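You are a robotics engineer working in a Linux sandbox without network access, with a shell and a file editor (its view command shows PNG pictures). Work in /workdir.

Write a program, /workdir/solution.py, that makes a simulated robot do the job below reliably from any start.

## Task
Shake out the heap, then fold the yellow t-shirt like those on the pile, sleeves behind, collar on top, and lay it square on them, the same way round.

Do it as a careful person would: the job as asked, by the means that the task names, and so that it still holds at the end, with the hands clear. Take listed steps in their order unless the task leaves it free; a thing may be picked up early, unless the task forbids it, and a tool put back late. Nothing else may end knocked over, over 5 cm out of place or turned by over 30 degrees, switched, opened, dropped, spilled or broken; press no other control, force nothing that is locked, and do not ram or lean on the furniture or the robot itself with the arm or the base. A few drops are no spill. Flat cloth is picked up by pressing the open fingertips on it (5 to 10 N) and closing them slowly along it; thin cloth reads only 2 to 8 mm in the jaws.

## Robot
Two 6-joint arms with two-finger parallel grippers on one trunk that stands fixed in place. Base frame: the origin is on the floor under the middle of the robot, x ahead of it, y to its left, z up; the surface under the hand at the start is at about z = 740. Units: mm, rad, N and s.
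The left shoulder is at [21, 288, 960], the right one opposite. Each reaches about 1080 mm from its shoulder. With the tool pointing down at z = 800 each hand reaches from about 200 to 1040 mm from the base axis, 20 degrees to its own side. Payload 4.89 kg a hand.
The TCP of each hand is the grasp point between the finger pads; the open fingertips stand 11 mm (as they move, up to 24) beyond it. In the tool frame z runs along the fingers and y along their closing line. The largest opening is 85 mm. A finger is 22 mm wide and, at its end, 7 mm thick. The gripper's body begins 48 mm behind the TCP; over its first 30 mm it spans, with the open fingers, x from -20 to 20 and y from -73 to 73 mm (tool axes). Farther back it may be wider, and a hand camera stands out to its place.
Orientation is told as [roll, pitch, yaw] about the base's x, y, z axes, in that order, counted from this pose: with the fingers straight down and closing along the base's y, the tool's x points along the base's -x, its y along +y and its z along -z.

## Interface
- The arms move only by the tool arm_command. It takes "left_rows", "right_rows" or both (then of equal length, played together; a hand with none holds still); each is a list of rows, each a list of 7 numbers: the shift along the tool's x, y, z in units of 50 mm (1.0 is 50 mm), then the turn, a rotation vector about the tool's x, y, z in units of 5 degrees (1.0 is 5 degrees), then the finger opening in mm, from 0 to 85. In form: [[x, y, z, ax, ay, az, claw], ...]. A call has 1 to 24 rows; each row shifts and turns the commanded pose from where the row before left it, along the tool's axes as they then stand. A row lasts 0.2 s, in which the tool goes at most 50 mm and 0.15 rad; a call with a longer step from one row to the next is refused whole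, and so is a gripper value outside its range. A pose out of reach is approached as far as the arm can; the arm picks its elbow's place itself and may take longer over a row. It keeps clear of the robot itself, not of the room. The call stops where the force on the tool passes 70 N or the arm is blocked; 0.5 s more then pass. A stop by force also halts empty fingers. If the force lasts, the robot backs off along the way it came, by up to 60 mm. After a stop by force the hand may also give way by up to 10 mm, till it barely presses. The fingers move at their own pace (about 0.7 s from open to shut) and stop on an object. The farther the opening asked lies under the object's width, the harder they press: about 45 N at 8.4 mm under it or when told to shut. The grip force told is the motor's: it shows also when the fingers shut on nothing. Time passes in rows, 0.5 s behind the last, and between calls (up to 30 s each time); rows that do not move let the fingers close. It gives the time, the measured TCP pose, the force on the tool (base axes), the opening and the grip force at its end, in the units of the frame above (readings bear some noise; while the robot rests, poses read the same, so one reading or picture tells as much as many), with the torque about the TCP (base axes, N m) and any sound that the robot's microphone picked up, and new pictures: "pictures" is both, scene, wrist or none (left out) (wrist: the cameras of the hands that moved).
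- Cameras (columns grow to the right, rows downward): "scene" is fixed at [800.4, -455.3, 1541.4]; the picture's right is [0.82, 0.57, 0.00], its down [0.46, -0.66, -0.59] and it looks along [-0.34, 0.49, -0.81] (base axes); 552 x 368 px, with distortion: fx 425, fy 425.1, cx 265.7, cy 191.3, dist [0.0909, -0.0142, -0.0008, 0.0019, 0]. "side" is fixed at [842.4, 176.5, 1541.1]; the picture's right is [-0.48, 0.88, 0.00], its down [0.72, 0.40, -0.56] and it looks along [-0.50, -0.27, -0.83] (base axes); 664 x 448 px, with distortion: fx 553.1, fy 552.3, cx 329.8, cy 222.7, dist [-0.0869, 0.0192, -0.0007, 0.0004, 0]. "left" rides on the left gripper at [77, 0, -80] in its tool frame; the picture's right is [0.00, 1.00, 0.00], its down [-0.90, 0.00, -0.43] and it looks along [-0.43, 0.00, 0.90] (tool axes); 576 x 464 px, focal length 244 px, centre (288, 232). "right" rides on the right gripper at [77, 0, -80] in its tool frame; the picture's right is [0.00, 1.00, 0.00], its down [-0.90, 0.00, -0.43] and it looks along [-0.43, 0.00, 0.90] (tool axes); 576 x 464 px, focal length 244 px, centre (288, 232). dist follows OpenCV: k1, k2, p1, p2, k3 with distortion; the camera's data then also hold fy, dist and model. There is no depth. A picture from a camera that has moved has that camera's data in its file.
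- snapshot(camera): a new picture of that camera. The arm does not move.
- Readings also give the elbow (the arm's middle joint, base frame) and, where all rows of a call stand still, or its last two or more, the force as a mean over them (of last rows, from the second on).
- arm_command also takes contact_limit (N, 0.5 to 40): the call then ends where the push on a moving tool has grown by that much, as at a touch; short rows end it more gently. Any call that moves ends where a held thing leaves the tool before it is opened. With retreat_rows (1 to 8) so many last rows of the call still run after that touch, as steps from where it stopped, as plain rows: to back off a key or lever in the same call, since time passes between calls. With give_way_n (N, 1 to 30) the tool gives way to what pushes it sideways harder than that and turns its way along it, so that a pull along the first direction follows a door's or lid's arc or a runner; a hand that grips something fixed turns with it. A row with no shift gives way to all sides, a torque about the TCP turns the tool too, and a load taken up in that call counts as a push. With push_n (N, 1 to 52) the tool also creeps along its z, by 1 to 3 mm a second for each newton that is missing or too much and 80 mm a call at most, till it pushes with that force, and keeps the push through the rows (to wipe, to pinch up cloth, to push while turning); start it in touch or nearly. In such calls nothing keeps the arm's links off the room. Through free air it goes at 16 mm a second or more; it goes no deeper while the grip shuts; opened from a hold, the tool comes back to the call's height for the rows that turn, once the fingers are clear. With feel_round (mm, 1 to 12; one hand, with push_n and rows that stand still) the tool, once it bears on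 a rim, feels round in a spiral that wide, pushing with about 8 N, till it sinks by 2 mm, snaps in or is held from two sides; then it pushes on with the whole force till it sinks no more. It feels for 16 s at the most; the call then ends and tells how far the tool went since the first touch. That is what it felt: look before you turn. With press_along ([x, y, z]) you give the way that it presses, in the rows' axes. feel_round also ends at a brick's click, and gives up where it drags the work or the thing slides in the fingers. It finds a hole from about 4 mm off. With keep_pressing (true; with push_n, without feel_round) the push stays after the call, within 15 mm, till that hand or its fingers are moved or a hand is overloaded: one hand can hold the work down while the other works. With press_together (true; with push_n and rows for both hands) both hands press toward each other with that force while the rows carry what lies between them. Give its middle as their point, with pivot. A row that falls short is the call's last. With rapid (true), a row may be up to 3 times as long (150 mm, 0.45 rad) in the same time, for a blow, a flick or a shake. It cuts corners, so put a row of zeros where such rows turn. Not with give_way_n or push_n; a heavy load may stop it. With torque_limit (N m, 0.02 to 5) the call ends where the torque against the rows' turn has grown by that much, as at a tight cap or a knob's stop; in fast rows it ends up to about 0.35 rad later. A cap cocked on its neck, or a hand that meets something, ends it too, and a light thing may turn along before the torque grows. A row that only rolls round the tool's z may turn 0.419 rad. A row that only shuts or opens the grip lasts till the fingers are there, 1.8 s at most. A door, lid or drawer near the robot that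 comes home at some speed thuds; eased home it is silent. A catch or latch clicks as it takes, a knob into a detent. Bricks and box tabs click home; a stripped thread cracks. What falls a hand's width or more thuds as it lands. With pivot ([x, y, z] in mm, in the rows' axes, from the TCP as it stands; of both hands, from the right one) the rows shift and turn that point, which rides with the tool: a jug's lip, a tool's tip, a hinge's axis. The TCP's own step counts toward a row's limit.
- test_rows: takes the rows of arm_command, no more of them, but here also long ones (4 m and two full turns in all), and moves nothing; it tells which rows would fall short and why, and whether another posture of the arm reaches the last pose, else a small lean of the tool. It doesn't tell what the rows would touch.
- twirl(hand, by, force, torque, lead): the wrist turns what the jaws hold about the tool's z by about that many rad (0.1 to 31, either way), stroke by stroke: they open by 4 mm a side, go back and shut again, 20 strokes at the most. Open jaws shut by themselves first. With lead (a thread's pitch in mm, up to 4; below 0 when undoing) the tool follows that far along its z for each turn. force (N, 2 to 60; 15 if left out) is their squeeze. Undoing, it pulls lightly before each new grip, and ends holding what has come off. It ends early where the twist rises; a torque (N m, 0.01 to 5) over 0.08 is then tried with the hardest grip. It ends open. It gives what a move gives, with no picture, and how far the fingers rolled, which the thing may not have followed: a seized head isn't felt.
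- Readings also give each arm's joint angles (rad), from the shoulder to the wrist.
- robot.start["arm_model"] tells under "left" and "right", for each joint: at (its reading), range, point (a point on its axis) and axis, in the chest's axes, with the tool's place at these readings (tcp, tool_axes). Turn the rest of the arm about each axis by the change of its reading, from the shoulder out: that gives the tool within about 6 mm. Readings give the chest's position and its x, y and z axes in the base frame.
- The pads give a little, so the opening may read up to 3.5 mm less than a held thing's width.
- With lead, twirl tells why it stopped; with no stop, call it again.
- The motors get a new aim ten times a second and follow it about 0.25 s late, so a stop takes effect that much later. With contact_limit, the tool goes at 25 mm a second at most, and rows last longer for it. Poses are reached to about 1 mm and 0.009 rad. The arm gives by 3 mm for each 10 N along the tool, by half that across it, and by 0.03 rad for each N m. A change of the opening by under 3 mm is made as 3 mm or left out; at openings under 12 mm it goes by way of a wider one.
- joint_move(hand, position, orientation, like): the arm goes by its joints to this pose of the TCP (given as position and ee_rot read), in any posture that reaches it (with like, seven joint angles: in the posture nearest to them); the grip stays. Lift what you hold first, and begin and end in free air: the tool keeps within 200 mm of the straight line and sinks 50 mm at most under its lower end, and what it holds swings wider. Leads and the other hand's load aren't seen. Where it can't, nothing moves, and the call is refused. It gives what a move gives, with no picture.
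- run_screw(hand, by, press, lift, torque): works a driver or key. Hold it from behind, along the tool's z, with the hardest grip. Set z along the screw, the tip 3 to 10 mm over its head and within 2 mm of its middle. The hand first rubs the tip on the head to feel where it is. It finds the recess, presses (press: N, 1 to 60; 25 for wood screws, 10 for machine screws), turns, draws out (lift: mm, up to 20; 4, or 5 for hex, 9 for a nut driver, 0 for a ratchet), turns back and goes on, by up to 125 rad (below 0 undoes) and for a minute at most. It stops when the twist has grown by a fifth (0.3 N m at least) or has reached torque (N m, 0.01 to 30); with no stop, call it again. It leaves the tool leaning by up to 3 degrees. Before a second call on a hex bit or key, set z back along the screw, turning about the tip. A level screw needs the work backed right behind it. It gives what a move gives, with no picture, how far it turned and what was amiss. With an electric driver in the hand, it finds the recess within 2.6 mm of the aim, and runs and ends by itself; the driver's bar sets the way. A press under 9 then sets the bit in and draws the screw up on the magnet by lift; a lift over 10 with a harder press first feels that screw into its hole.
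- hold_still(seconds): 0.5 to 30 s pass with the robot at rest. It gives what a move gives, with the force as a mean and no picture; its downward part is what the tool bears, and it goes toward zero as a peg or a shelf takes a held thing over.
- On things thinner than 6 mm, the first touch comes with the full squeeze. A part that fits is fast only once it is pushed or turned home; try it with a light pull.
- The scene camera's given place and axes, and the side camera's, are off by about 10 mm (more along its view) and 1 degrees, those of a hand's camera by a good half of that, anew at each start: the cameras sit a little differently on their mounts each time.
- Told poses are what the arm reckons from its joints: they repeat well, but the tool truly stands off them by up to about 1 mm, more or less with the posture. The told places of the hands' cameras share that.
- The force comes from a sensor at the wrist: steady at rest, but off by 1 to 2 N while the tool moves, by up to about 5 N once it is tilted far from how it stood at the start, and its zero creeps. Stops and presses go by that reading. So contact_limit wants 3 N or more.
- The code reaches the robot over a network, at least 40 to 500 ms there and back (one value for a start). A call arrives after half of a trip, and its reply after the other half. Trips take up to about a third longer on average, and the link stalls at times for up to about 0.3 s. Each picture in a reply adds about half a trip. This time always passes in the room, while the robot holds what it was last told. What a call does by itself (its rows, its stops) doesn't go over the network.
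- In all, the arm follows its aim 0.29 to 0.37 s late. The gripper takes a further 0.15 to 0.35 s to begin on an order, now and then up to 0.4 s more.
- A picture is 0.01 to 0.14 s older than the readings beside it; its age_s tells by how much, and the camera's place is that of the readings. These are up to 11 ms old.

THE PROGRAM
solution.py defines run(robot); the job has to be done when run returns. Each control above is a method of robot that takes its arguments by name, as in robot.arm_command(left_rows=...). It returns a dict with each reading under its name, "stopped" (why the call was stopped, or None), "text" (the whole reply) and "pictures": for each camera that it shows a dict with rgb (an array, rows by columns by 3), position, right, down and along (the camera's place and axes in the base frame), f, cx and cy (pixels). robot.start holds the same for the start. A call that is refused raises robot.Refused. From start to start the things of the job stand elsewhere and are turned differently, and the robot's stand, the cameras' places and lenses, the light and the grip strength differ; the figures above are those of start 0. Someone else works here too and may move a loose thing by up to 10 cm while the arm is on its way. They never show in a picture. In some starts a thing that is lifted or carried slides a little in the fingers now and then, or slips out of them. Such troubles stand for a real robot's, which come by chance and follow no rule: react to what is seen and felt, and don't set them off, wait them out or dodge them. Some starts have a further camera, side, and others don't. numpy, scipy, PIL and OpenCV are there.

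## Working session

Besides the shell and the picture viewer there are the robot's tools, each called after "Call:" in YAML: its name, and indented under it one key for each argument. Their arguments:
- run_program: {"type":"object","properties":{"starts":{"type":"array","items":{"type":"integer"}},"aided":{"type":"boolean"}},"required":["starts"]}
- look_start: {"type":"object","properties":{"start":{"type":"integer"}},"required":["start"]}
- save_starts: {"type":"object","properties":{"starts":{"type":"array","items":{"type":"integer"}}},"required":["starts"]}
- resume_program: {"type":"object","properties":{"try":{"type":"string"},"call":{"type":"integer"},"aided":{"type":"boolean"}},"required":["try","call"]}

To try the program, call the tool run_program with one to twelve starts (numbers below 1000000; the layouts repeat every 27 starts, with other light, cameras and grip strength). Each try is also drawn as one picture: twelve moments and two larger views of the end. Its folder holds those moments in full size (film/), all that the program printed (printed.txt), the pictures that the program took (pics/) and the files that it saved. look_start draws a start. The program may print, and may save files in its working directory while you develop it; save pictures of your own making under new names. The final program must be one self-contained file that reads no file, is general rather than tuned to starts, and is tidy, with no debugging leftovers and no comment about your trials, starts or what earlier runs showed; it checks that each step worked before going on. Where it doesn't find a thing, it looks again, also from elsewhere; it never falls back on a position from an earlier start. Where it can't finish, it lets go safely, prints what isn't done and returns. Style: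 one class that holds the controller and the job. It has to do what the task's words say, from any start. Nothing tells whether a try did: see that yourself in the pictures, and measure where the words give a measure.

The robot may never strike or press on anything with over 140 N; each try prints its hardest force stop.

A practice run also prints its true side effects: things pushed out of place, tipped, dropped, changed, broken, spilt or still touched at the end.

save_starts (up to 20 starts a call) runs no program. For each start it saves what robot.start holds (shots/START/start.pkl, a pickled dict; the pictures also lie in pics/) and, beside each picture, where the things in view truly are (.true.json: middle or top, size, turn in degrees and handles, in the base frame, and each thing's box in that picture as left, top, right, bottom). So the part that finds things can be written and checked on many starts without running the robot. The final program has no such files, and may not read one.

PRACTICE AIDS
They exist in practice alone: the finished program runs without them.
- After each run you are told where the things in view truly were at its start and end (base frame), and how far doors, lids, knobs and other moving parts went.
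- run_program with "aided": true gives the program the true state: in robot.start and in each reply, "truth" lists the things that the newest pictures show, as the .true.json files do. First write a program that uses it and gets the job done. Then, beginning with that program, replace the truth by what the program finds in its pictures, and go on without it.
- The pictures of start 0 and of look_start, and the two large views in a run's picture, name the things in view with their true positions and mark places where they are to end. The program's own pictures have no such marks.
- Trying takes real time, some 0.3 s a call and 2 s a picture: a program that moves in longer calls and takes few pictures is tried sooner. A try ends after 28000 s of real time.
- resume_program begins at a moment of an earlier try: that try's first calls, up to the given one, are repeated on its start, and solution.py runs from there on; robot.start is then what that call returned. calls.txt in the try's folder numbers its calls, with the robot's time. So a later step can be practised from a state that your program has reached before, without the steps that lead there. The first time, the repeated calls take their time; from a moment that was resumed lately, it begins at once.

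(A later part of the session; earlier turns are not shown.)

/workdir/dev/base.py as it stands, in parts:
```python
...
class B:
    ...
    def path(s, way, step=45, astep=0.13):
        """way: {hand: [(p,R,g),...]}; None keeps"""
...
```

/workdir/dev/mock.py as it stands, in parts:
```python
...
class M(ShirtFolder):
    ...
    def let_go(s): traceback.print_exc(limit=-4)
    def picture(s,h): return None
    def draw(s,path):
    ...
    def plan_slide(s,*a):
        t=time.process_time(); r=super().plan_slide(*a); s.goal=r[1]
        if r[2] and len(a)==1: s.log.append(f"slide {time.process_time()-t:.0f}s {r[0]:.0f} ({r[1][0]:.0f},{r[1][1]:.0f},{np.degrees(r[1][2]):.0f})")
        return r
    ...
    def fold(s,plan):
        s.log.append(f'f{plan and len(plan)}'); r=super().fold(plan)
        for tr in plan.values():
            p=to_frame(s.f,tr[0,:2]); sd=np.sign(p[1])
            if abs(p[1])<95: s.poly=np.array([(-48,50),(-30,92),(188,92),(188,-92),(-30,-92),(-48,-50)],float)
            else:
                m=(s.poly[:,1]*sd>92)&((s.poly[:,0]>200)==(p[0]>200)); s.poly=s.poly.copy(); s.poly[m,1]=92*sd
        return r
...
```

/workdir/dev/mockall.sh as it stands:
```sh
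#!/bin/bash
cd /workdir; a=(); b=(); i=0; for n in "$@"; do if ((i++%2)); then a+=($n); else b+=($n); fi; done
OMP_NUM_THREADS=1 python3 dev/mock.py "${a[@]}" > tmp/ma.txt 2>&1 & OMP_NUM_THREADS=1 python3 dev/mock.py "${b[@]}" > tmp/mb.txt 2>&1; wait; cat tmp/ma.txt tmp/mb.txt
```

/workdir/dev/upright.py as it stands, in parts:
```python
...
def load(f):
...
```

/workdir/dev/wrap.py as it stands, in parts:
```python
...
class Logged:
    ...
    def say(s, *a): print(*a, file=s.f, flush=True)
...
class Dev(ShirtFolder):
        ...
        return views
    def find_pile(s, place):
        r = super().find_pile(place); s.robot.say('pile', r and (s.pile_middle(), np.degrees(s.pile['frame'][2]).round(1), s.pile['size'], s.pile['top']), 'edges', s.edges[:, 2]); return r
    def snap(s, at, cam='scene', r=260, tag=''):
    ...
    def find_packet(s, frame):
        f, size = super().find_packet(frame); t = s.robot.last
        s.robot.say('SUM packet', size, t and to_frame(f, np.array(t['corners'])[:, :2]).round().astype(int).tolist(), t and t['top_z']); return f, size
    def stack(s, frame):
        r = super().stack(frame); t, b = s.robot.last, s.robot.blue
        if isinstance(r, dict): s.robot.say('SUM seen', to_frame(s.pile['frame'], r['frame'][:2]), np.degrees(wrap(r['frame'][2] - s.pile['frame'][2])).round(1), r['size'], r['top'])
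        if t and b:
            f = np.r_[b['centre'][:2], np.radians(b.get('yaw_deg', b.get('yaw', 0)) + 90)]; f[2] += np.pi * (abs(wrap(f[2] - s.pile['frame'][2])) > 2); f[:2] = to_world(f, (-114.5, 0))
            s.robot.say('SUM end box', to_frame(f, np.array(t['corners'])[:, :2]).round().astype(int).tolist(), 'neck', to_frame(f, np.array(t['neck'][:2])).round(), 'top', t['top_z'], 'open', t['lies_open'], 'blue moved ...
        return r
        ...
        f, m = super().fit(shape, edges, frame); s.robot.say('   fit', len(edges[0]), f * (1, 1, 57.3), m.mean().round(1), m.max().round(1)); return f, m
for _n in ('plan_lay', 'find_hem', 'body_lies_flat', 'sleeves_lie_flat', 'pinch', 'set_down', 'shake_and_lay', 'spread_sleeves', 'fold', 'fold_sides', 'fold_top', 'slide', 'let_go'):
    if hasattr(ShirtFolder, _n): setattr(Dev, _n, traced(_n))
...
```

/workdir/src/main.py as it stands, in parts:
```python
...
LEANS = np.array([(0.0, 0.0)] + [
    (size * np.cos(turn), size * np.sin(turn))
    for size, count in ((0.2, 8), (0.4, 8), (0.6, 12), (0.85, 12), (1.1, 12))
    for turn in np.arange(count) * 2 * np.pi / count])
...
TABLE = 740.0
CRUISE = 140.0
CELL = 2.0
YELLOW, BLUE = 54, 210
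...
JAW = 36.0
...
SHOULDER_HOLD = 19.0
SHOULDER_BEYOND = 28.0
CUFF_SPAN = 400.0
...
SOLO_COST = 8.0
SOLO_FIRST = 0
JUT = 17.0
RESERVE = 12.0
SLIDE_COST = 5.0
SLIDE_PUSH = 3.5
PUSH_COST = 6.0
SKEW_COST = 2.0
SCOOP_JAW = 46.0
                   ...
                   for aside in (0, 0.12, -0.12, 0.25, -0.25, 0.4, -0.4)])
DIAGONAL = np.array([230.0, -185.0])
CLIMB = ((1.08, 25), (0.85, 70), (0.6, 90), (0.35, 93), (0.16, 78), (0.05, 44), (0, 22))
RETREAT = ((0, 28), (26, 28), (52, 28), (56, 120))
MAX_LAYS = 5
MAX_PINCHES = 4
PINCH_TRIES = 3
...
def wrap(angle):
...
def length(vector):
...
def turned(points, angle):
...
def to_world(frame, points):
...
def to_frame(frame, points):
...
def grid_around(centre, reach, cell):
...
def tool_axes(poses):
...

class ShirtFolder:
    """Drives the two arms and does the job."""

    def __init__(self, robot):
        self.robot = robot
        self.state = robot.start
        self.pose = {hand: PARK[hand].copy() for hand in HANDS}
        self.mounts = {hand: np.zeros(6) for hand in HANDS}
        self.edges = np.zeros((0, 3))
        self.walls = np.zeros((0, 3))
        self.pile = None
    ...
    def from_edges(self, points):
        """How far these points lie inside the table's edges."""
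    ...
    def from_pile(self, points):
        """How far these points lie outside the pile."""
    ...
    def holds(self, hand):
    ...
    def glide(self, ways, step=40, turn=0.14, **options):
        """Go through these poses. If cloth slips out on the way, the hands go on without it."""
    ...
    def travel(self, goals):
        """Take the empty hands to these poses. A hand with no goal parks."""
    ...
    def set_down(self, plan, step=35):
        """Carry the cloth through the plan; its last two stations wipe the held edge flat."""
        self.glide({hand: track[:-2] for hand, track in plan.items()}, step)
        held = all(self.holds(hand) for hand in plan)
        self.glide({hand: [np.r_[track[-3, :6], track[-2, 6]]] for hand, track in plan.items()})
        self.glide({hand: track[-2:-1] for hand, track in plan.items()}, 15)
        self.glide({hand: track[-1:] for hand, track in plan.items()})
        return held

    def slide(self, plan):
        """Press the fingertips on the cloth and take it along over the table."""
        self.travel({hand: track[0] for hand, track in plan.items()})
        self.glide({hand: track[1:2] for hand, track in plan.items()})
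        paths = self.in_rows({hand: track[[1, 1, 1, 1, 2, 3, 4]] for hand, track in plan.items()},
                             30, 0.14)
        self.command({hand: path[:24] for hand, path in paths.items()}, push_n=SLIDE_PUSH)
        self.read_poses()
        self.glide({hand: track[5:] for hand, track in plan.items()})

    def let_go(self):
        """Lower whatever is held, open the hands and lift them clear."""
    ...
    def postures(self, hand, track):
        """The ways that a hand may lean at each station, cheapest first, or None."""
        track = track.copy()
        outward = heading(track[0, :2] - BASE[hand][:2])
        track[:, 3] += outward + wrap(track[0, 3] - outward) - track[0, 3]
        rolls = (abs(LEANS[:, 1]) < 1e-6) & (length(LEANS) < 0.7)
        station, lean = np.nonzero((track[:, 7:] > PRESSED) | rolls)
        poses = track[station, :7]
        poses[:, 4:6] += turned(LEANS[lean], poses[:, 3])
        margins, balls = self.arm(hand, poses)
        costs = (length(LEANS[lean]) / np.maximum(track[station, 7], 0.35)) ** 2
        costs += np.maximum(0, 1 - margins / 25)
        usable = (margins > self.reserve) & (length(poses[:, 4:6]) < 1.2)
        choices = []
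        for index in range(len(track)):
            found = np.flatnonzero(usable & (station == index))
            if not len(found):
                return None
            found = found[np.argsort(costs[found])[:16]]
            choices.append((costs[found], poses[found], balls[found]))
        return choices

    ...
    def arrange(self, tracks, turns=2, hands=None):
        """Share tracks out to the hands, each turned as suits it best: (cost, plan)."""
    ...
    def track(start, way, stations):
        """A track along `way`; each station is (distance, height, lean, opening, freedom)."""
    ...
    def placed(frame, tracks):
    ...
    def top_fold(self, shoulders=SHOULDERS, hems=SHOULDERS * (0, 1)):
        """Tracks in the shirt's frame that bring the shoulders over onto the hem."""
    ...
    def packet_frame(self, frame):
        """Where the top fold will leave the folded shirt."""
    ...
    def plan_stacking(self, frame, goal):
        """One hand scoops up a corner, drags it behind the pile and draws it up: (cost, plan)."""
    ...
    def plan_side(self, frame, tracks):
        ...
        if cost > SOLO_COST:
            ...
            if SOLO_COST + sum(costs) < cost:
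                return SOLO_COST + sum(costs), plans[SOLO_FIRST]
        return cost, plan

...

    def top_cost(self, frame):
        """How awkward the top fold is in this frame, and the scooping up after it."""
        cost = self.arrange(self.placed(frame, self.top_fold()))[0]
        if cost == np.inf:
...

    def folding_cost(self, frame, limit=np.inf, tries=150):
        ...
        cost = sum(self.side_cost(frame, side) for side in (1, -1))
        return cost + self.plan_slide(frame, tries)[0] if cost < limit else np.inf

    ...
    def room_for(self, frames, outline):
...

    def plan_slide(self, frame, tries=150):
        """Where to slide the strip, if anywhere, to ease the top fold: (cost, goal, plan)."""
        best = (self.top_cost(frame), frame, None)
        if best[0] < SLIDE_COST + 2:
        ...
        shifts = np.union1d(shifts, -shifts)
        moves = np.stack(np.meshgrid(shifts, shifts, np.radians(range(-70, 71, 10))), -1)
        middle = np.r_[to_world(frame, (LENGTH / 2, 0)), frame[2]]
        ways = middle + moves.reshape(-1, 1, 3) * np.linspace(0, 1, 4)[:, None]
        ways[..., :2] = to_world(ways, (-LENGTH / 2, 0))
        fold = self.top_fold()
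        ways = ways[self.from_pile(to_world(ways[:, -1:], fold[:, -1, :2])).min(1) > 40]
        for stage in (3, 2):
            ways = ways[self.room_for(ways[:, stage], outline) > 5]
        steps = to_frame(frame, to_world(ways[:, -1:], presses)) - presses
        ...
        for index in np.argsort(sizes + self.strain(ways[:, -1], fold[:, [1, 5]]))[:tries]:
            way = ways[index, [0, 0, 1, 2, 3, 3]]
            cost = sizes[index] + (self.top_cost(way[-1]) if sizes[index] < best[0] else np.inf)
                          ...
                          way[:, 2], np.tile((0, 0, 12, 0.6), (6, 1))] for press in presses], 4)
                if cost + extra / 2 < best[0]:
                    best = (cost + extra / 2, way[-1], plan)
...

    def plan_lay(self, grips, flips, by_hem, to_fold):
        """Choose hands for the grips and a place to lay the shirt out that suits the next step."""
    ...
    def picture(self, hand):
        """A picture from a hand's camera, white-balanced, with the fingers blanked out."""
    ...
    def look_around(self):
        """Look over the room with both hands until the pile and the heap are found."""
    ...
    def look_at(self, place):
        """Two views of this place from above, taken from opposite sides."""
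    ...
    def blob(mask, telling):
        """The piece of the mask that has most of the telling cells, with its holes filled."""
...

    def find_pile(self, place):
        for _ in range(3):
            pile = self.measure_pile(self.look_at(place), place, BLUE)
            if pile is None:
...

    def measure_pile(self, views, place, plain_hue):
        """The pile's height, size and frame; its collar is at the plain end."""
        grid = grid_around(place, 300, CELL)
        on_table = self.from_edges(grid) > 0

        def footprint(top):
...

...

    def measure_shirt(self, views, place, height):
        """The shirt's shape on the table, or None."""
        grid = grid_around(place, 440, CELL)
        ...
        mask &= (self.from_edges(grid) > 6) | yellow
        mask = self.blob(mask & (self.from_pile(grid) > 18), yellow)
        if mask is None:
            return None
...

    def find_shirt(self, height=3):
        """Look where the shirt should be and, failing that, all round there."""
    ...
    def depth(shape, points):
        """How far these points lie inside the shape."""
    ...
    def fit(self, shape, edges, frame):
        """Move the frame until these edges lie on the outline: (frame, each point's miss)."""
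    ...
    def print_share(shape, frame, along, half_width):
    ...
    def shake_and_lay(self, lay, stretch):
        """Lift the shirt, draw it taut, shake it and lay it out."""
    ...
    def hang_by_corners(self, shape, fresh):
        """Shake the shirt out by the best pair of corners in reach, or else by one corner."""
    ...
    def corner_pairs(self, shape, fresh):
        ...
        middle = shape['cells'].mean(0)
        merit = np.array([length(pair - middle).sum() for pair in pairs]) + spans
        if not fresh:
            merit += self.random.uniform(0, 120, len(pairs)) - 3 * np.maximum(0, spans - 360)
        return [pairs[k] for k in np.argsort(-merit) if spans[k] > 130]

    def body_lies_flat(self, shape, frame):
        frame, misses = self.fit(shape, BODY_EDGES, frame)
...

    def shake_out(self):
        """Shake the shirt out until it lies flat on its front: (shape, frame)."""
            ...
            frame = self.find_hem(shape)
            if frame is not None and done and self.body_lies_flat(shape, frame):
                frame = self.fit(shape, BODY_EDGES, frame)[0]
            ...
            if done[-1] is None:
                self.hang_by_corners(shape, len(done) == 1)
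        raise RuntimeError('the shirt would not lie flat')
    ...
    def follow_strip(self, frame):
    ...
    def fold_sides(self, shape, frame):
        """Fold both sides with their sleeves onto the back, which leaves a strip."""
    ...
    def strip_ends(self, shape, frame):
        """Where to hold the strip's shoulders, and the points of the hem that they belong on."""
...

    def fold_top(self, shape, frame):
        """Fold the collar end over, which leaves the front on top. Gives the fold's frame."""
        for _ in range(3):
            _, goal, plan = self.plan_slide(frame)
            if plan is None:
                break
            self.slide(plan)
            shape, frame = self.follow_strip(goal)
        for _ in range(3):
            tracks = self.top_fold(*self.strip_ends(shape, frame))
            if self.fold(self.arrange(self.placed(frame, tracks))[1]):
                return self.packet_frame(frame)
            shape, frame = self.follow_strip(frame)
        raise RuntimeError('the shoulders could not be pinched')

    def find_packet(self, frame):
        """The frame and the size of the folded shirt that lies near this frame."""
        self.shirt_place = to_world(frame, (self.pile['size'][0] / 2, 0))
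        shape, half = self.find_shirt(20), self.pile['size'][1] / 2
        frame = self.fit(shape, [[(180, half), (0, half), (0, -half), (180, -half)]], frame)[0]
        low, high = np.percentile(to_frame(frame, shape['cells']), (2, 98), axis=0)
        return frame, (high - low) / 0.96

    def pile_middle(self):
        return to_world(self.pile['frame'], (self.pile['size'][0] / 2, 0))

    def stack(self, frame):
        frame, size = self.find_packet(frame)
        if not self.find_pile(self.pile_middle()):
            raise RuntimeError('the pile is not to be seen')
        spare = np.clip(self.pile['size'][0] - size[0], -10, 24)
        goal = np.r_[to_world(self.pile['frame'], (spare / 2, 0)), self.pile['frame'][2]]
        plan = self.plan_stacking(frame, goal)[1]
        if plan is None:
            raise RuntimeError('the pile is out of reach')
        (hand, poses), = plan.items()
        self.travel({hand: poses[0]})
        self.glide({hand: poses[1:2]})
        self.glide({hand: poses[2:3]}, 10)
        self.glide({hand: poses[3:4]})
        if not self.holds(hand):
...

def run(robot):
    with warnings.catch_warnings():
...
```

View /workdir/tmp/v.jpg

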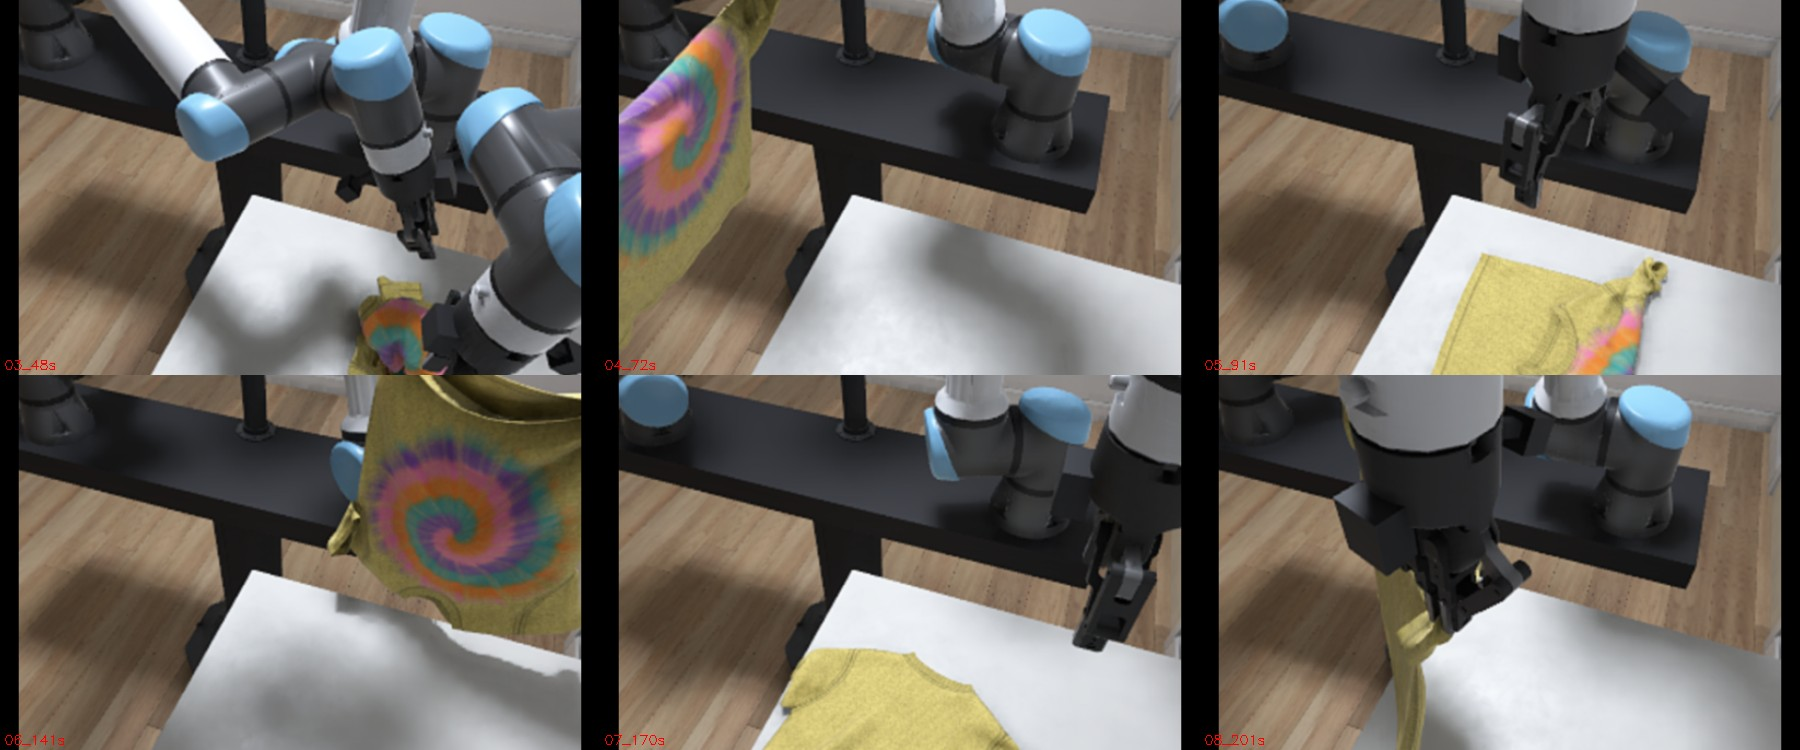

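```bash
cd /workdir; cp src/main.py src/main_041.py; python3 - <<'E'
p='src/main.py'; s=open(p).read()
def rep(a,b,n=1):
    global s
    assert s.count(a)==n,(s.count(a),a); s=s.replace(a,b)
def between(a,b,new):
    global s
    i=s.index(a); j=s.index(b,i); s=s[:i]+new+s[j:]
rep("DIAGONAL = np.array([230.0, -185.0])","DIAGONAL = np.array([250.0, -150.0])")
rep("SHOULDER_BEYOND = 28.0","SHOULDER_BEYOND = 18.0")
rep("SKEW_COST = 2.0","SKEW_COST = 3.0")
rep("MAX_LAYS = 5\n","MAX_ATTEMPTS = 4\nMAX_LAYS = 8\n")
rep("JUT = 17.0\n","JUT = 17.0\nTOLERANCE = 24.0\n")
rep("SOLO_FIRST = 0\n",""); rep("plans[SOLO_FIRST]","plans[0]")
rep("""        poses[:, 4:6] += turned(LEANS[lean], poses[:, 3])
""","""        poses[:, 4:6] += turned(LEANS[lean], poses[:, 3])
        poses[:, 2] += np.maximum(0, finger_dip(poses) - finger_dip(track)[station])
""")
rep('''

class ShirtFolder:''','''

def finger_dip(poses):
    """How much lower than the pose's point a leaning hand's half-open fingers reach."""
    return abs(tool_axes(poses)[:, 2, :2]) @ (11, 18)


class ShirtFolder:''')
# slide with the real tracks
rep('''    def top_cost(self, frame):
        """How awkward the top fold is in this frame, and the scooping up after it."""
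        cost = self.arrange(self.placed(frame, self.top_fold()))[0]''','''    def top_cost(self, frame, fold):
        """How awkward this top fold is in this frame, and the scooping up after it."""
        cost = self.arrange(self.placed(frame, fold))[0]''')
rep("self.plan_slide(frame, tries)[0]","self.plan_slide(frame, self.top_fold(), tries)[0]")
rep("def plan_slide(self, frame, tries=150):","def plan_slide(self, frame, fold, tries=150):")
rep("best = (self.top_cost(frame), frame, None)","best = (self.top_cost(frame, fold), frame, None)")
rep("        fold = self.top_fold()\n        ways = ways[","        ways = ways[")
rep("range(-70, 71, 10)","range(-100, 101, 10)")
rep("middle + moves.reshape(-1, 1, 3) * np.linspace(0, 1, 4)[:, None]","middle + moves.reshape(-1, 1, 3) * np.linspace(0, 1, 5)[:, None]")
rep("for stage in (3, 2):","for stage in (4, 3, 2, 1):")
rep("ways = ways[self.room_for(ways[:, stage], outline) > 5]","ways = ways[self.room_for(ways[:, stage], outline) > 8 * stage - 27]")
between("            way = ways[index, [0, 0, 1, 2, 3, 3]]","                if cost + extra / 2 < best[0]:","""            way = ways[index, [0, 0, 1, 2, 3, 4, 4]]
            if sizes[index] > best[0]:
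                continue
            cost = sizes[index] + self.top_cost(way[-1], fold)
            if cost < best[0]:
                heights = TABLE + np.array([CRUISE, 12, 12, 12, 12, 12, 110])
                extra, plan = self.arrange([
                    np.c_[to_world(way, press), heights, way[:, 2], np.tile((0, 0, 12, 0.6), (7, 1))]
                    for press in presses], 4)
""")
rep("track[[1, 1, 1, 1, 2, 3, 4]]","track[[1, 1, 1, 1, 2, 3, 4, 5]]")
rep("self.glide({hand: track[5:] for hand, track in plan.items()})","self.glide({hand: track[-1:] for hand, track in plan.items()})")
# seeing
rep("""    def find_pile(self, place):
        for _ in range(3):
            pile = self.measure_pile(self.look_at(place), place, BLUE)""","""    def find_pile(self, place, beside=None):
        for _ in range(3):
            pile = self.measure_pile(self.look_at(place), place, beside)""")
rep('''    def measure_pile(self, views, place, plain_hue):
        """The pile's height, size and frame; its collar is at the plain end."""
        grid = grid_around(place, 300, CELL)
        on_table = self.from_edges(grid) > 0
''','''    def measure_pile(self, views, place, beside):
        """The pile's height, size and frame, leaving out a shape that lies beside it."""
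        grid = grid_around(place, 300, CELL)
        on_table = self.from_edges(grid) > 0
        if beside:
            on_table &= self.depth(beside, grid.reshape(-1, 2)).reshape(on_table.shape) < -12
''')
s=s.replace("plain_hue","BLUE")
rep('''    def measure_shirt(self, views, place, height):
        """The shirt's shape on the table, or None."""''','''    def measure_shirt(self, views, place, height):
        """The shape of the shirt at this height over the table, or None."""''')
rep("""        mask = self.blob(mask & (self.from_pile(grid) > 18), yellow)
""","""        if TABLE + height < self.pile['top']:
            mask &= self.from_pile(grid) > 18
        mask = self.blob(mask, yellow)
""")
rep("""        merit = np.array([length(pair - middle).sum() for pair in pairs]) + spans
        if not fresh:
            merit += self.random.uniform(0, 120, len(pairs)) - 3 * np.maximum(0, spans - 360)
""","""        merit = np.array([length(pair - middle).sum() for pair in pairs]) + spans
        if not fresh:
            merit += self.random.uniform(0, 80, len(pairs)) - 3 * np.maximum(0, spans - 360)
            merit -= [250 * shape['printed'][cdist(pair, shape['cells']).min(0) < 35].mean()
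                      for pair in pairs]
""")
rep('''    def shake_out(self):''','''    def shake_out(self, fresh):''')
rep("if frame is not None and done and self.body_lies_flat","if frame is not None and self.body_lies_flat")
rep("self.hang_by_corners(shape, len(done) == 1)","self.hang_by_corners(shape, fresh and len(done) == 1)")
between("    def fold_top(self, shape, frame):","def run(robot):",'''    def fold_top(self, shape, frame):
        """Fold the collar end over, which leaves the front on top. Gives the fold's frame."""
        for tries in range(5):
            fold = self.top_fold(*self.strip_ends(shape, frame))
            _, goal, plan = self.plan_slide(frame, fold)
            if plan and tries < 3:
                self.slide(plan)
                frame = goal
            elif self.fold(self.arrange(self.placed(frame, fold))[1]):
                return self.packet_frame(frame)
            shape, frame = self.follow_strip(frame)
        raise RuntimeError('the shoulders could not be pinched')

    def find_packet(self, frame):
        """The shape, the frame and the size of the folded shirt that lies near this frame."""
        self.shirt_place = to_world(frame, (self.pile['size'][0] / 2, 0))
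        shape, half = self.find_shirt(20), self.pile['size'][1] / 2
        frame = self.fit(shape, [[(180, half), (0, half), (0, -half), (180, -half)]], frame)[0]
        low, high = np.percentile(to_frame(frame, shape['cells']), (2, 98), axis=0)
        return shape, frame, (high - low) / 0.96

    def shows_front(self, shape, frame):
        """Whether the print lies next to the fold and the plain collar end beyond it."""
        return (self.print_share(shape, frame, (30, 120), 65) > 0.8
                and self.print_share(shape, frame, (192, 205), 55) < 0.35)

    def pile_middle(self):
        return to_world(self.pile['frame'], (self.pile['size'][0] / 2, 0))

    def look_on_pile(self):
        """The shape of the shirt if it lies on the pile, else None."""
        place = self.pile_middle()
        shape = self.measure_shirt(self.look_at(place), place, self.pile['top'] - TABLE + 28)
        if shape is None:
            return None
        plain = shape['cells'][~shape['printed']]
        return shape if len(plain) * CELL ** 2 > 4000 else None

    def lies_square_on_pile(self):
        shape = self.look_on_pile()
        if shape is None:
            return False
        size, frame = self.pile['size'], self.pile['frame']
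        low, high = np.percentile(to_frame(frame, shape['cells']), (0.3, 99.7), axis=0)
        over = np.array([(0, -size[1] / 2) - low, high - size * (1, 0.5)])
        worst = np.minimum(abs(over).max(0), abs(over.sum(0)))
        return worst.max() < TOLERANCE and self.shows_front(shape, frame)

    def stack(self, frame, strict):
        """Draw the folded shirt up onto the pile."""
        for _ in range(3):
            shape, frame, size = self.find_packet(frame)
            if strict and not (abs(size - self.pile['size']).max() < TOLERANCE
                               and self.shows_front(shape, frame)):
                raise RuntimeError('the shirt is not folded neatly')
            if not self.find_pile(self.pile_middle(), shape):
                raise RuntimeError('the pile is not to be seen')
            spare = np.clip(self.pile['size'][0] - size[0], -10, 24)
            goal = np.r_[to_world(self.pile['frame'], (spare / 2, 0)), self.pile['frame'][2]]
            plan = self.plan_stacking(frame, goal)[1]
            if plan is None:
                raise RuntimeError('the pile is out of reach')
            (hand, poses), = plan.items()
            self.travel({hand: poses[0]})
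            self.glide({hand: poses[1:2]})
            self.glide({hand: poses[2:3]}, 10)
            self.glide({hand: poses[3:4]})
            if self.holds(hand):
                self.glide({hand: poses[4:-len(RETREAT)]}, 30)
                self.glide({hand: poses[-len(RETREAT):][:1]})
                self.glide({hand: poses[1 - len(RETREAT):]}, 30)
                return
            self.glide({hand: poses[2::-1]})
        raise RuntimeError('the folded shirt could not be gripped')

    def clear_pile(self):
        """Take a shirt that lies badly on the pile off it again."""
        for _ in range(3):
            shape = self.look_on_pile()
            if shape is None:
                break
            plain = shape['cells'][~shape['printed']][::7]
            plain = plain[np.argsort(-(cdist(plain, plain) < 30).sum(1))[:len(plain) // 3:12]]
            for point in plain[:6]:
                grip = np.r_[point, self.pile['frame'][2], self.pile['top'] - TABLE + 25, JAW]
                lay = self.plan_lay(grip[None], [False], False, False)
                if lay:
                    self.shake_and_lay(lay, False)
                    break
        self.find_pile(self.pile_middle())

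    def attempt(self, number):
        if self.pile is None:
            self.look_around()
        else:
            self.clear_pile()
        strip = self.fold_sides(*self.shake_out(number == 0))
        self.stack(self.fold_top(*strip), number < MAX_ATTEMPTS - 1)
        done = self.lies_square_on_pile()
        self.travel({})
        if not done:
            raise RuntimeError('the shirt does not lie square on the pile')

    def run(self):
        for number in range(MAX_ATTEMPTS):
            try:
                self.attempt(number)
                return
            except (RuntimeError, self.robot.Refused) as trouble:
                print('Starting over:' if number < MAX_ATTEMPTS - 1 else 'Not done:', trouble)
                self.let_go()


''')
open(p,'w').write(s)
p='dev/mock.py'; s=open(p).read()
rep("r[2] and len(a)==1","r[2] and len(a)==2")
rep("    def picture(s,h)","    def shows_front(s,*a): return True\n    def lies_square_on_pile(s): return True\n    def clear_pile(s): raise SystemError\n    def picture(s,h)")
rep("[(-48,50),(-30,92),(188,92),(188,-92),(-30,-92),(-48,-50)]","[(-40,50),(-25,92),(188,92),(188,-92),(-25,-92),(-40,-50)]")
open(p,'w').write(s)
p='dev/wrap.py'; s=open(p).read()
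rep("""    def find_pile(s, place):
        r = super().find_pile(place)""","""    def find_pile(s, *a):
        r = super().find_pile(*a)""")
rep("f, size = super().find_packet(frame); t = s.robot.last","sh, f, size = super().find_packet(frame); t = s.robot.last")
rep("t and t['top_z']); return f, size","t and t['top_z'], s.shows_front(sh, f)); return sh, f, size")
rep("""    def stack(s, frame):
        r = super().stack(frame); t, b = s.robot.last, s.robot.blue
        if isinstance(r, dict): s.robot.say('SUM seen', to_frame(s.pile['frame'], r['frame'][:2]), np.degrees(wrap(r['frame'][2] - s.pile['frame'][2])).round(1), r['size'], r['top'])
""","""    def look_on_pile(s):
        s.seen = super().look_on_pile(); return s.seen
    def lies_square_on_pile(s):
        r = super().lies_square_on_pile(); t, b = s.robot.last, s.robot.blue
        s.robot.say('SUM seen', r, s.seen and (np.percentile(to_frame(s.pile['frame'], s.seen['cells']), (0.3, 99.7), axis=0).T.ravel(), s.pile['size'], s.shows_front(s.seen, s.pile['frame'])))
""")
rep("'slide', 'let_go')","'slide', 'let_go', 'clear_pile', 'attempt')")
open(p,'w').write(s)
E
cat > tmp/d3.py <<'E'
import sys; sys.path.insert(0,'/workdir/dev')
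from upright import *
np.set_printoptions(precision=1,suppress=True,linewidth=200)
for d in sorted(glob.glob('runs/04[01]_*')):
    fs=sorted(glob.glob(d+'/v*.pkl'))
    for f in fs[-2:]:
        s,views,D=load(f)
        if length(D['place']-s.pile_middle())>30: continue
        s.look_at=lambda p: views
        sh=s.measure_shirt(views,D['place'],s.pile['top']-TABLE+28)
        if sh is None: print(f,None); continue
        fr=s.pile['frame']
        print(f,s.lies_square_on_pile(),(~sh['printed']).sum()*4,np.percentile(to_frame(fr,sh['cells']),(0.3,99.7),axis=0).T.ravel(),s.pile['size'],round(s.print_share(sh,fr,(30,120),65),2),round(s.print_share(sh,fr,(192,205),55),2))
E
python3 tmp/d3.py
```

```text
runs/040_start405/v09.pkl False 7056 [-32.3 170.8 207.6 396.9] [224.2 185.8] 1.0 1.0
runs/040_start405/v10.pkl False 18604 [  17.1  211.8 -137.6   82.2] [224.2 185.7] 0.62 1.0
runs/040_start407/v09.pkl False 14964 [ 24. 236. 112. 328.] [224. 186.] 1.0 1.0
runs/040_start409/v12.pkl False 6456 [-166.3   30.6  292.3  463.2] [219.9 187.7] 1.0 1.0
runs/040_start409/v13.pkl True 12016 [ -3.8 218.1 -89.3 115.4] [218.8 186.6] 0.97 0.0
runs/040_start410/v09.pkl False 10952 [ 71.  254.5 286.  481.7] [222.  186.4] 1.0 1.0
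runs/040_start410/v10.pkl True 16900 [ -2.6 225.  -95.6 113.8] [221.5 186.6] 0.94 0.0
runs/040_start412/v08.pkl False 3016 [ 13.7 205.8 -74.3  72.2] [222.2 185. ] 0.78 1.0
runs/040_start412/v09.pkl True 13504 [-10.  229.3 -83.8 113.7] [222.3 185.4] 0.92 0.05
runs/040_start415/v10.pkl False 10496 [-11.7 176.5 141.  362. ] [221.3 187.3] 1.0 1.0
runs/040_start415/v11.pkl True 14120 [  5.8 225.4 -96.3 101.3] [223.  188.1] 0.97 0.0
runs/040_start417/v10.pkl False 2892 [ 21.3 206.7 -76.1  72.6] [223.7 186.9] 0.78 1.0
runs/040_start417/v11.pkl True 15108 [  6.5 227.5 -88.  118.8] [223.4 186.9] 0.95 0.0
runs/040_start418/v08.pkl False 22760 [147.  384.6 133.9 358.2] [223.1 186. ] 1.0 1.0
runs/040_start418/v09.pkl True 19400 [  -2.3  225.7 -111.7  115.3] [225.  185.9] 0.91 0.0
runs/040_start423/v11.pkl False 10640 [ 65.2 229.  100.  316. ] [222. 186.] 1.0 1.0
runs/040_start423/v12.pkl False 19312 [ -16.8  201.5 -135.9   83.3] [223.6 202.2] 0.63 0.12
runs/040_start424/v10.pkl False 13532 [  8.4 260.7 275.4 490.1] [224.5 187.8] 1.0 1.0
runs/040_start424/v11.pkl True 14012 [  8.5 232.2 -89.4 111.8] [224.5 188.7] 0.95 0.0
runs/040_start427/v09.pkl False 3632 [-171.    23.3  297.9  387.9] [223.5 185.3] 1.0 1.0
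runs/040_start427/v10.pkl True 11272 [  2.7 224.  -98.   84.7] [223.  185.9] 0.97 0.0
runs/041_start432/v09.pkl False 5264 [-22.1 190.4 215.4 411.9] [223.8 185.7] 1.0 1.0
runs/041_start432/v22.pkl False 12896 [ -36.   236.2 -261.2  113.9] [224.6 186.2] 0.96 0.0
runs/041_start437/v09.pkl False 8228 [ 61.  249.4 276.8 469.5] [222.7 187.5] 1.0 1.0
runs/041_start437/v22.pkl True 14040 [ -1.6 216.9 -92.5 108.9] [222.6 187.6] 0.95 0.0
runs/041_start441/v11.pkl False 11640 [ 36.1 250.7 156.2 380.7] [223.9 186.6] 1.0 1.0
runs/041_start441/v24.pkl True 13344 [ 12.9 253.2 -97.5 109.4] [224.2 186.6] 0.98 0.04
runs/041_start444/v09.pkl False 2940 [ 21.7 204.3 -76.   72.4] [222.2 184.7] 0.78 1.0
runs/041_start444/v22.pkl True 18080 [  6.9 231.7 -94.9 113.2] [221.9 184.3] 0.94 0.0
runs/041_start445/v09.pkl False 9888 [347.7 536.5 -63.3 159.3] [226.5 188.2] 1.0 1.0
runs/041_start445/v22.pkl True 14760 [ -3.5 224.2 -87.6 119.6] [224.9 187.7] 0.96 0.0
runs/041_start452/v08.pkl False 10732 [-34.9 164.6 210.2 448.1] [218.5 186.1] 1.0 1.0
runs/041_start452/v21.pkl True 12064 [-12.6 213.7 -92.8 112.2] [217.4 185.2] 0.96 0.0
runs/041_start459/v09.pkl False 7364 [-31.7 174.9 197.8 384.7] [223.6 185.1] 1.0 1.0
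runs/041_start459/v22.pkl False 17324 [ -36.2  232.6 -276.3  116. ] [224.4 186.4] 0.94 0.0
runs/041_start464/v09.pkl False 7268 [ 69.5 256.4 273.8 474.4] [224.4 188.4] 1.0 1.0
runs/041_start464/v22.pkl True 13228 [-11.3 211.6 -93.4 106.8] [224.3 188.4] 0.95 0.0
```

```bash
cd /workdir; dev/mockall.sh 2 9 18 21 4 19 13 0
```

```text
9 True sim 216 low 5 2c 3s 8 (510,500,270) | 2HF 34s 19 (735,300,160) | f2 | f1 | f1 | f2 | stack 0s 7 ('left', 1, 1.2, -1) lean 0.8 far 1027 push 16 spin 240
Traceback (most recent call last):
  File "/workdir/src/main.py", line 1192, in hang_by
    return lay is not None and self.shake_and_lay(lay, len(points) == 2) is not None
                               ~~~~~~~~~~~~~~~~~~^^^^^^^^^^^^^^^^^^^^^^^
  File "/workdir/dev/mock.py", line 56, in shake_and_lay
    r=super().shake_and_lay(lay,stretch); tr=list(lay['plan'].values())
  File "/workdir/src/main.py", line 1136, in shake_and_lay
    plan = self.draw_taut(lay)
  File "/workdir/src/main.py", line 1169, in draw_taut
    raise RuntimeError('there is no room to lay the shirt out')
RuntimeError: there is no room to lay the shirt out
Traceback (most recent call last):
  File "/workdir/dev/mock.py", line 95, in <module>
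    try: s.run()
         ~~~~~^^
  File "/workdir/src/main.py", line 1405, in run
    self.attempt(number)
    ~~~~~~~~~~~~^^^^^^^^
  File "/workdir/src/main.py", line 1394, in attempt
    self.clear_pile()
    ~~~~~~~~~~~~~~~^^
  File "/workdir/dev/mock.py", line 36, in clear_pile
    def clear_pile(s): raise SystemError
                       ^^^^^^^^^^^^^^^^^
SystemError
Starting over: there is no room to lay the shirt out
9 False sim 75 low 3 2c 3s 8 (510,500,270) | 2c 2s 14 (710,400,180)
21 True sim 208 low 3 2c 2s 8 (560,500,270) | 2HF 22s 26 (785,350,170) | f2 | f1 | f1 | f2 | stack 0s 8 ('left', 1, 0.9, 1) lean 0.8 far 619 push 115 spin 117
21 False sim 262 low 4 2c 2s 8 (560,500,270) | 2c 2s 14 (735,400,180) | 2HF 11s 31 (335,375,0) | f2 | f1 | f1 | slide 3s 14 (333,251,1) | f2 | stack 0s 5 ('left', 1, 0.6, -1) lean 0.8 far 761 push 28 spin 159
19 True sim 208 low -5 2c 3s 13 (835,-100,220) | 2HF 11s 23 (585,-350,50) | f2 | f1 | f1 | f2 | stack 1s 7 ('right', -1, 0.0, -1) lean 0.7 far 374 push 12 spin 163
19 False sim 241 low 10 2c 3s 13 (835,-100,220) | 2c 5s 13 (610,-325,50) | 2HF 9s 21 (860,-25,230) | f2 | f1 | f1 | f2 | stack 0s 3 ('right', -1, 0.0, -1) lean 0.8 far 151 push 0 spin 13
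0 True sim 226 low -5 2c 8s 1 (485,-350,70) | 2c 1s 3 (535,25,270) | 2HF 12s 4 (385,-175,0) | f2 | f2 | f2 | stack 1s 8 ('right', -1, 1.5, -1) lean 0.6 far 356 push 0 spin 196
0 False sim 189 low -5 2c 9s 1 (485,-350,70) | 2HF 18s 5 (385,-175,0) | f2 | f2 | f2 | stack 1s 8 ('right', -1, 1.5, -1) lean 0.6 far 373 push 0 spin 198
2 True sim 314 low 2 2c 1s 13 (785,400,170) | 2c 1s 13 (610,500,270) | 2HF 16s 31 (810,375,180) | 2HF 0s NONE | 2H 0s NONE | 2c 1s 12 (610,500,270) | 2HF 16s 31 (810,375,180) | f2 | f1 | f1 | f2 | stack 0s 11 ('left', -1, -0.6, 1) lean 0.7 far 596 push 5 spin 111
Traceback (most recent call last):
  File "/workdir/src/main.py", line 1405, in run
    self.attempt(number)
    ~~~~~~~~~~~~^^^^^^^^
  File "/workdir/src/main.py", line 1395, in attempt
    strip = self.fold_sides(*self.shake_out(number == 0))
                             ~~~~~~~~~~~~~~^^^^^^^^^^^^^
  File "/workdir/src/main.py", line 1241, in shake_out
    raise RuntimeError('the shirt would not lie flat')
RuntimeError: the shirt would not lie flat
Traceback (most recent call last):
  File "/workdir/dev/mock.py", line 95, in <module>
    try: s.run()
         ~~~~~^^
  File "/workdir/src/main.py", line 1405, in run
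    self.attempt(number)
    ~~~~~~~~~~~~^^^^^^^^
  File "/workdir/src/main.py", line 1394, in attempt
    self.clear_pile()
    ~~~~~~~~~~~~~~~^^
  File "/workdir/dev/mock.py", line 36, in clear_pile
    def clear_pile(s): raise SystemError
                       ^^^^^^^^^^^^^^^^^
SystemError
Starting over: the shirt would not lie flat
2 False sim 292 low 5 2c 1s 13 (785,400,170) | 2HF 6s NONE | 2H 6s 16 (785,350,150) | 2c 1s 11 (785,400,170) | 2HF 6s NONE | 2H 6s 16 (785,350,150) | 2c 1s 11 (785,400,170) | 2HF 6s NONE | 2H 5s 16 (785,350,150) | 2c 1s 11 (785,400,170) | 2HF 6s NONE | 2H 5s 16 (785,350,150)
18 True sim 280 low 3 2c 3s 7 (510,500,270) | 2HF 29s 26 (735,400,170) | 2HF 11s 28 (735,400,170) | 2HF 11s 28 (735,400,170) | f2 | f1 | f1 | f2 | stack 0s 8 ('left', -1, -0.6, 1) lean 0.8 far 307 push 48 spin 99
18 False sim 246 low 9 2c 3s 7 (510,500,270) | 2c 2s 14 (710,400,170) | 2HF 17s 30 (360,500,330) | f1 | f1 | f2 | f2 | stack 0s 4 ('left', 1, 0.6, -1) lean 0.8 far 689 push 16 spin 69
4 True sim 222 low 2 2c 6s 12 (860,-25,220) | 2HF 6s 27 (560,-250,40) | f2 | f1 | f1 | slide 4s 13 (503,-220,47) | f2 | stack 0s 9 ('right', -1, 0.3, 1) lean 0.8 far 653 push 104 spin 166
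4 False sim 236 low 1 2c 6s 12 (860,-25,220) | 2c 5s 16 (585,-275,50) | 2HF 11s 25 (860,50,230) | f2 | f1 | f1 | f2 | stack 0s 3 ('right', -1, 0.3, -1) lean 0.8 far 324 push 1 spin 22
13 True sim 239 low 1 2c 5s 2 (485,425,270) | 2c 2s 14 (835,150,190) | 2HF 5s 8 (435,200,350) | f2 | f1 | f1 | f2 | stack 0s 6 ('left', 1, 1.2, -1) lean 0.4 far 470 push 0 spin 165
13 False sim 187 low 5 2c 5s 2 (485,425,270) | 2HF 12s 9 (685,-25,110) | f2 | f2 | f2 | stack 0s 8 ('left', 1, 1.2, 1) lean 0.4 far 575 push 57 spin 80
```

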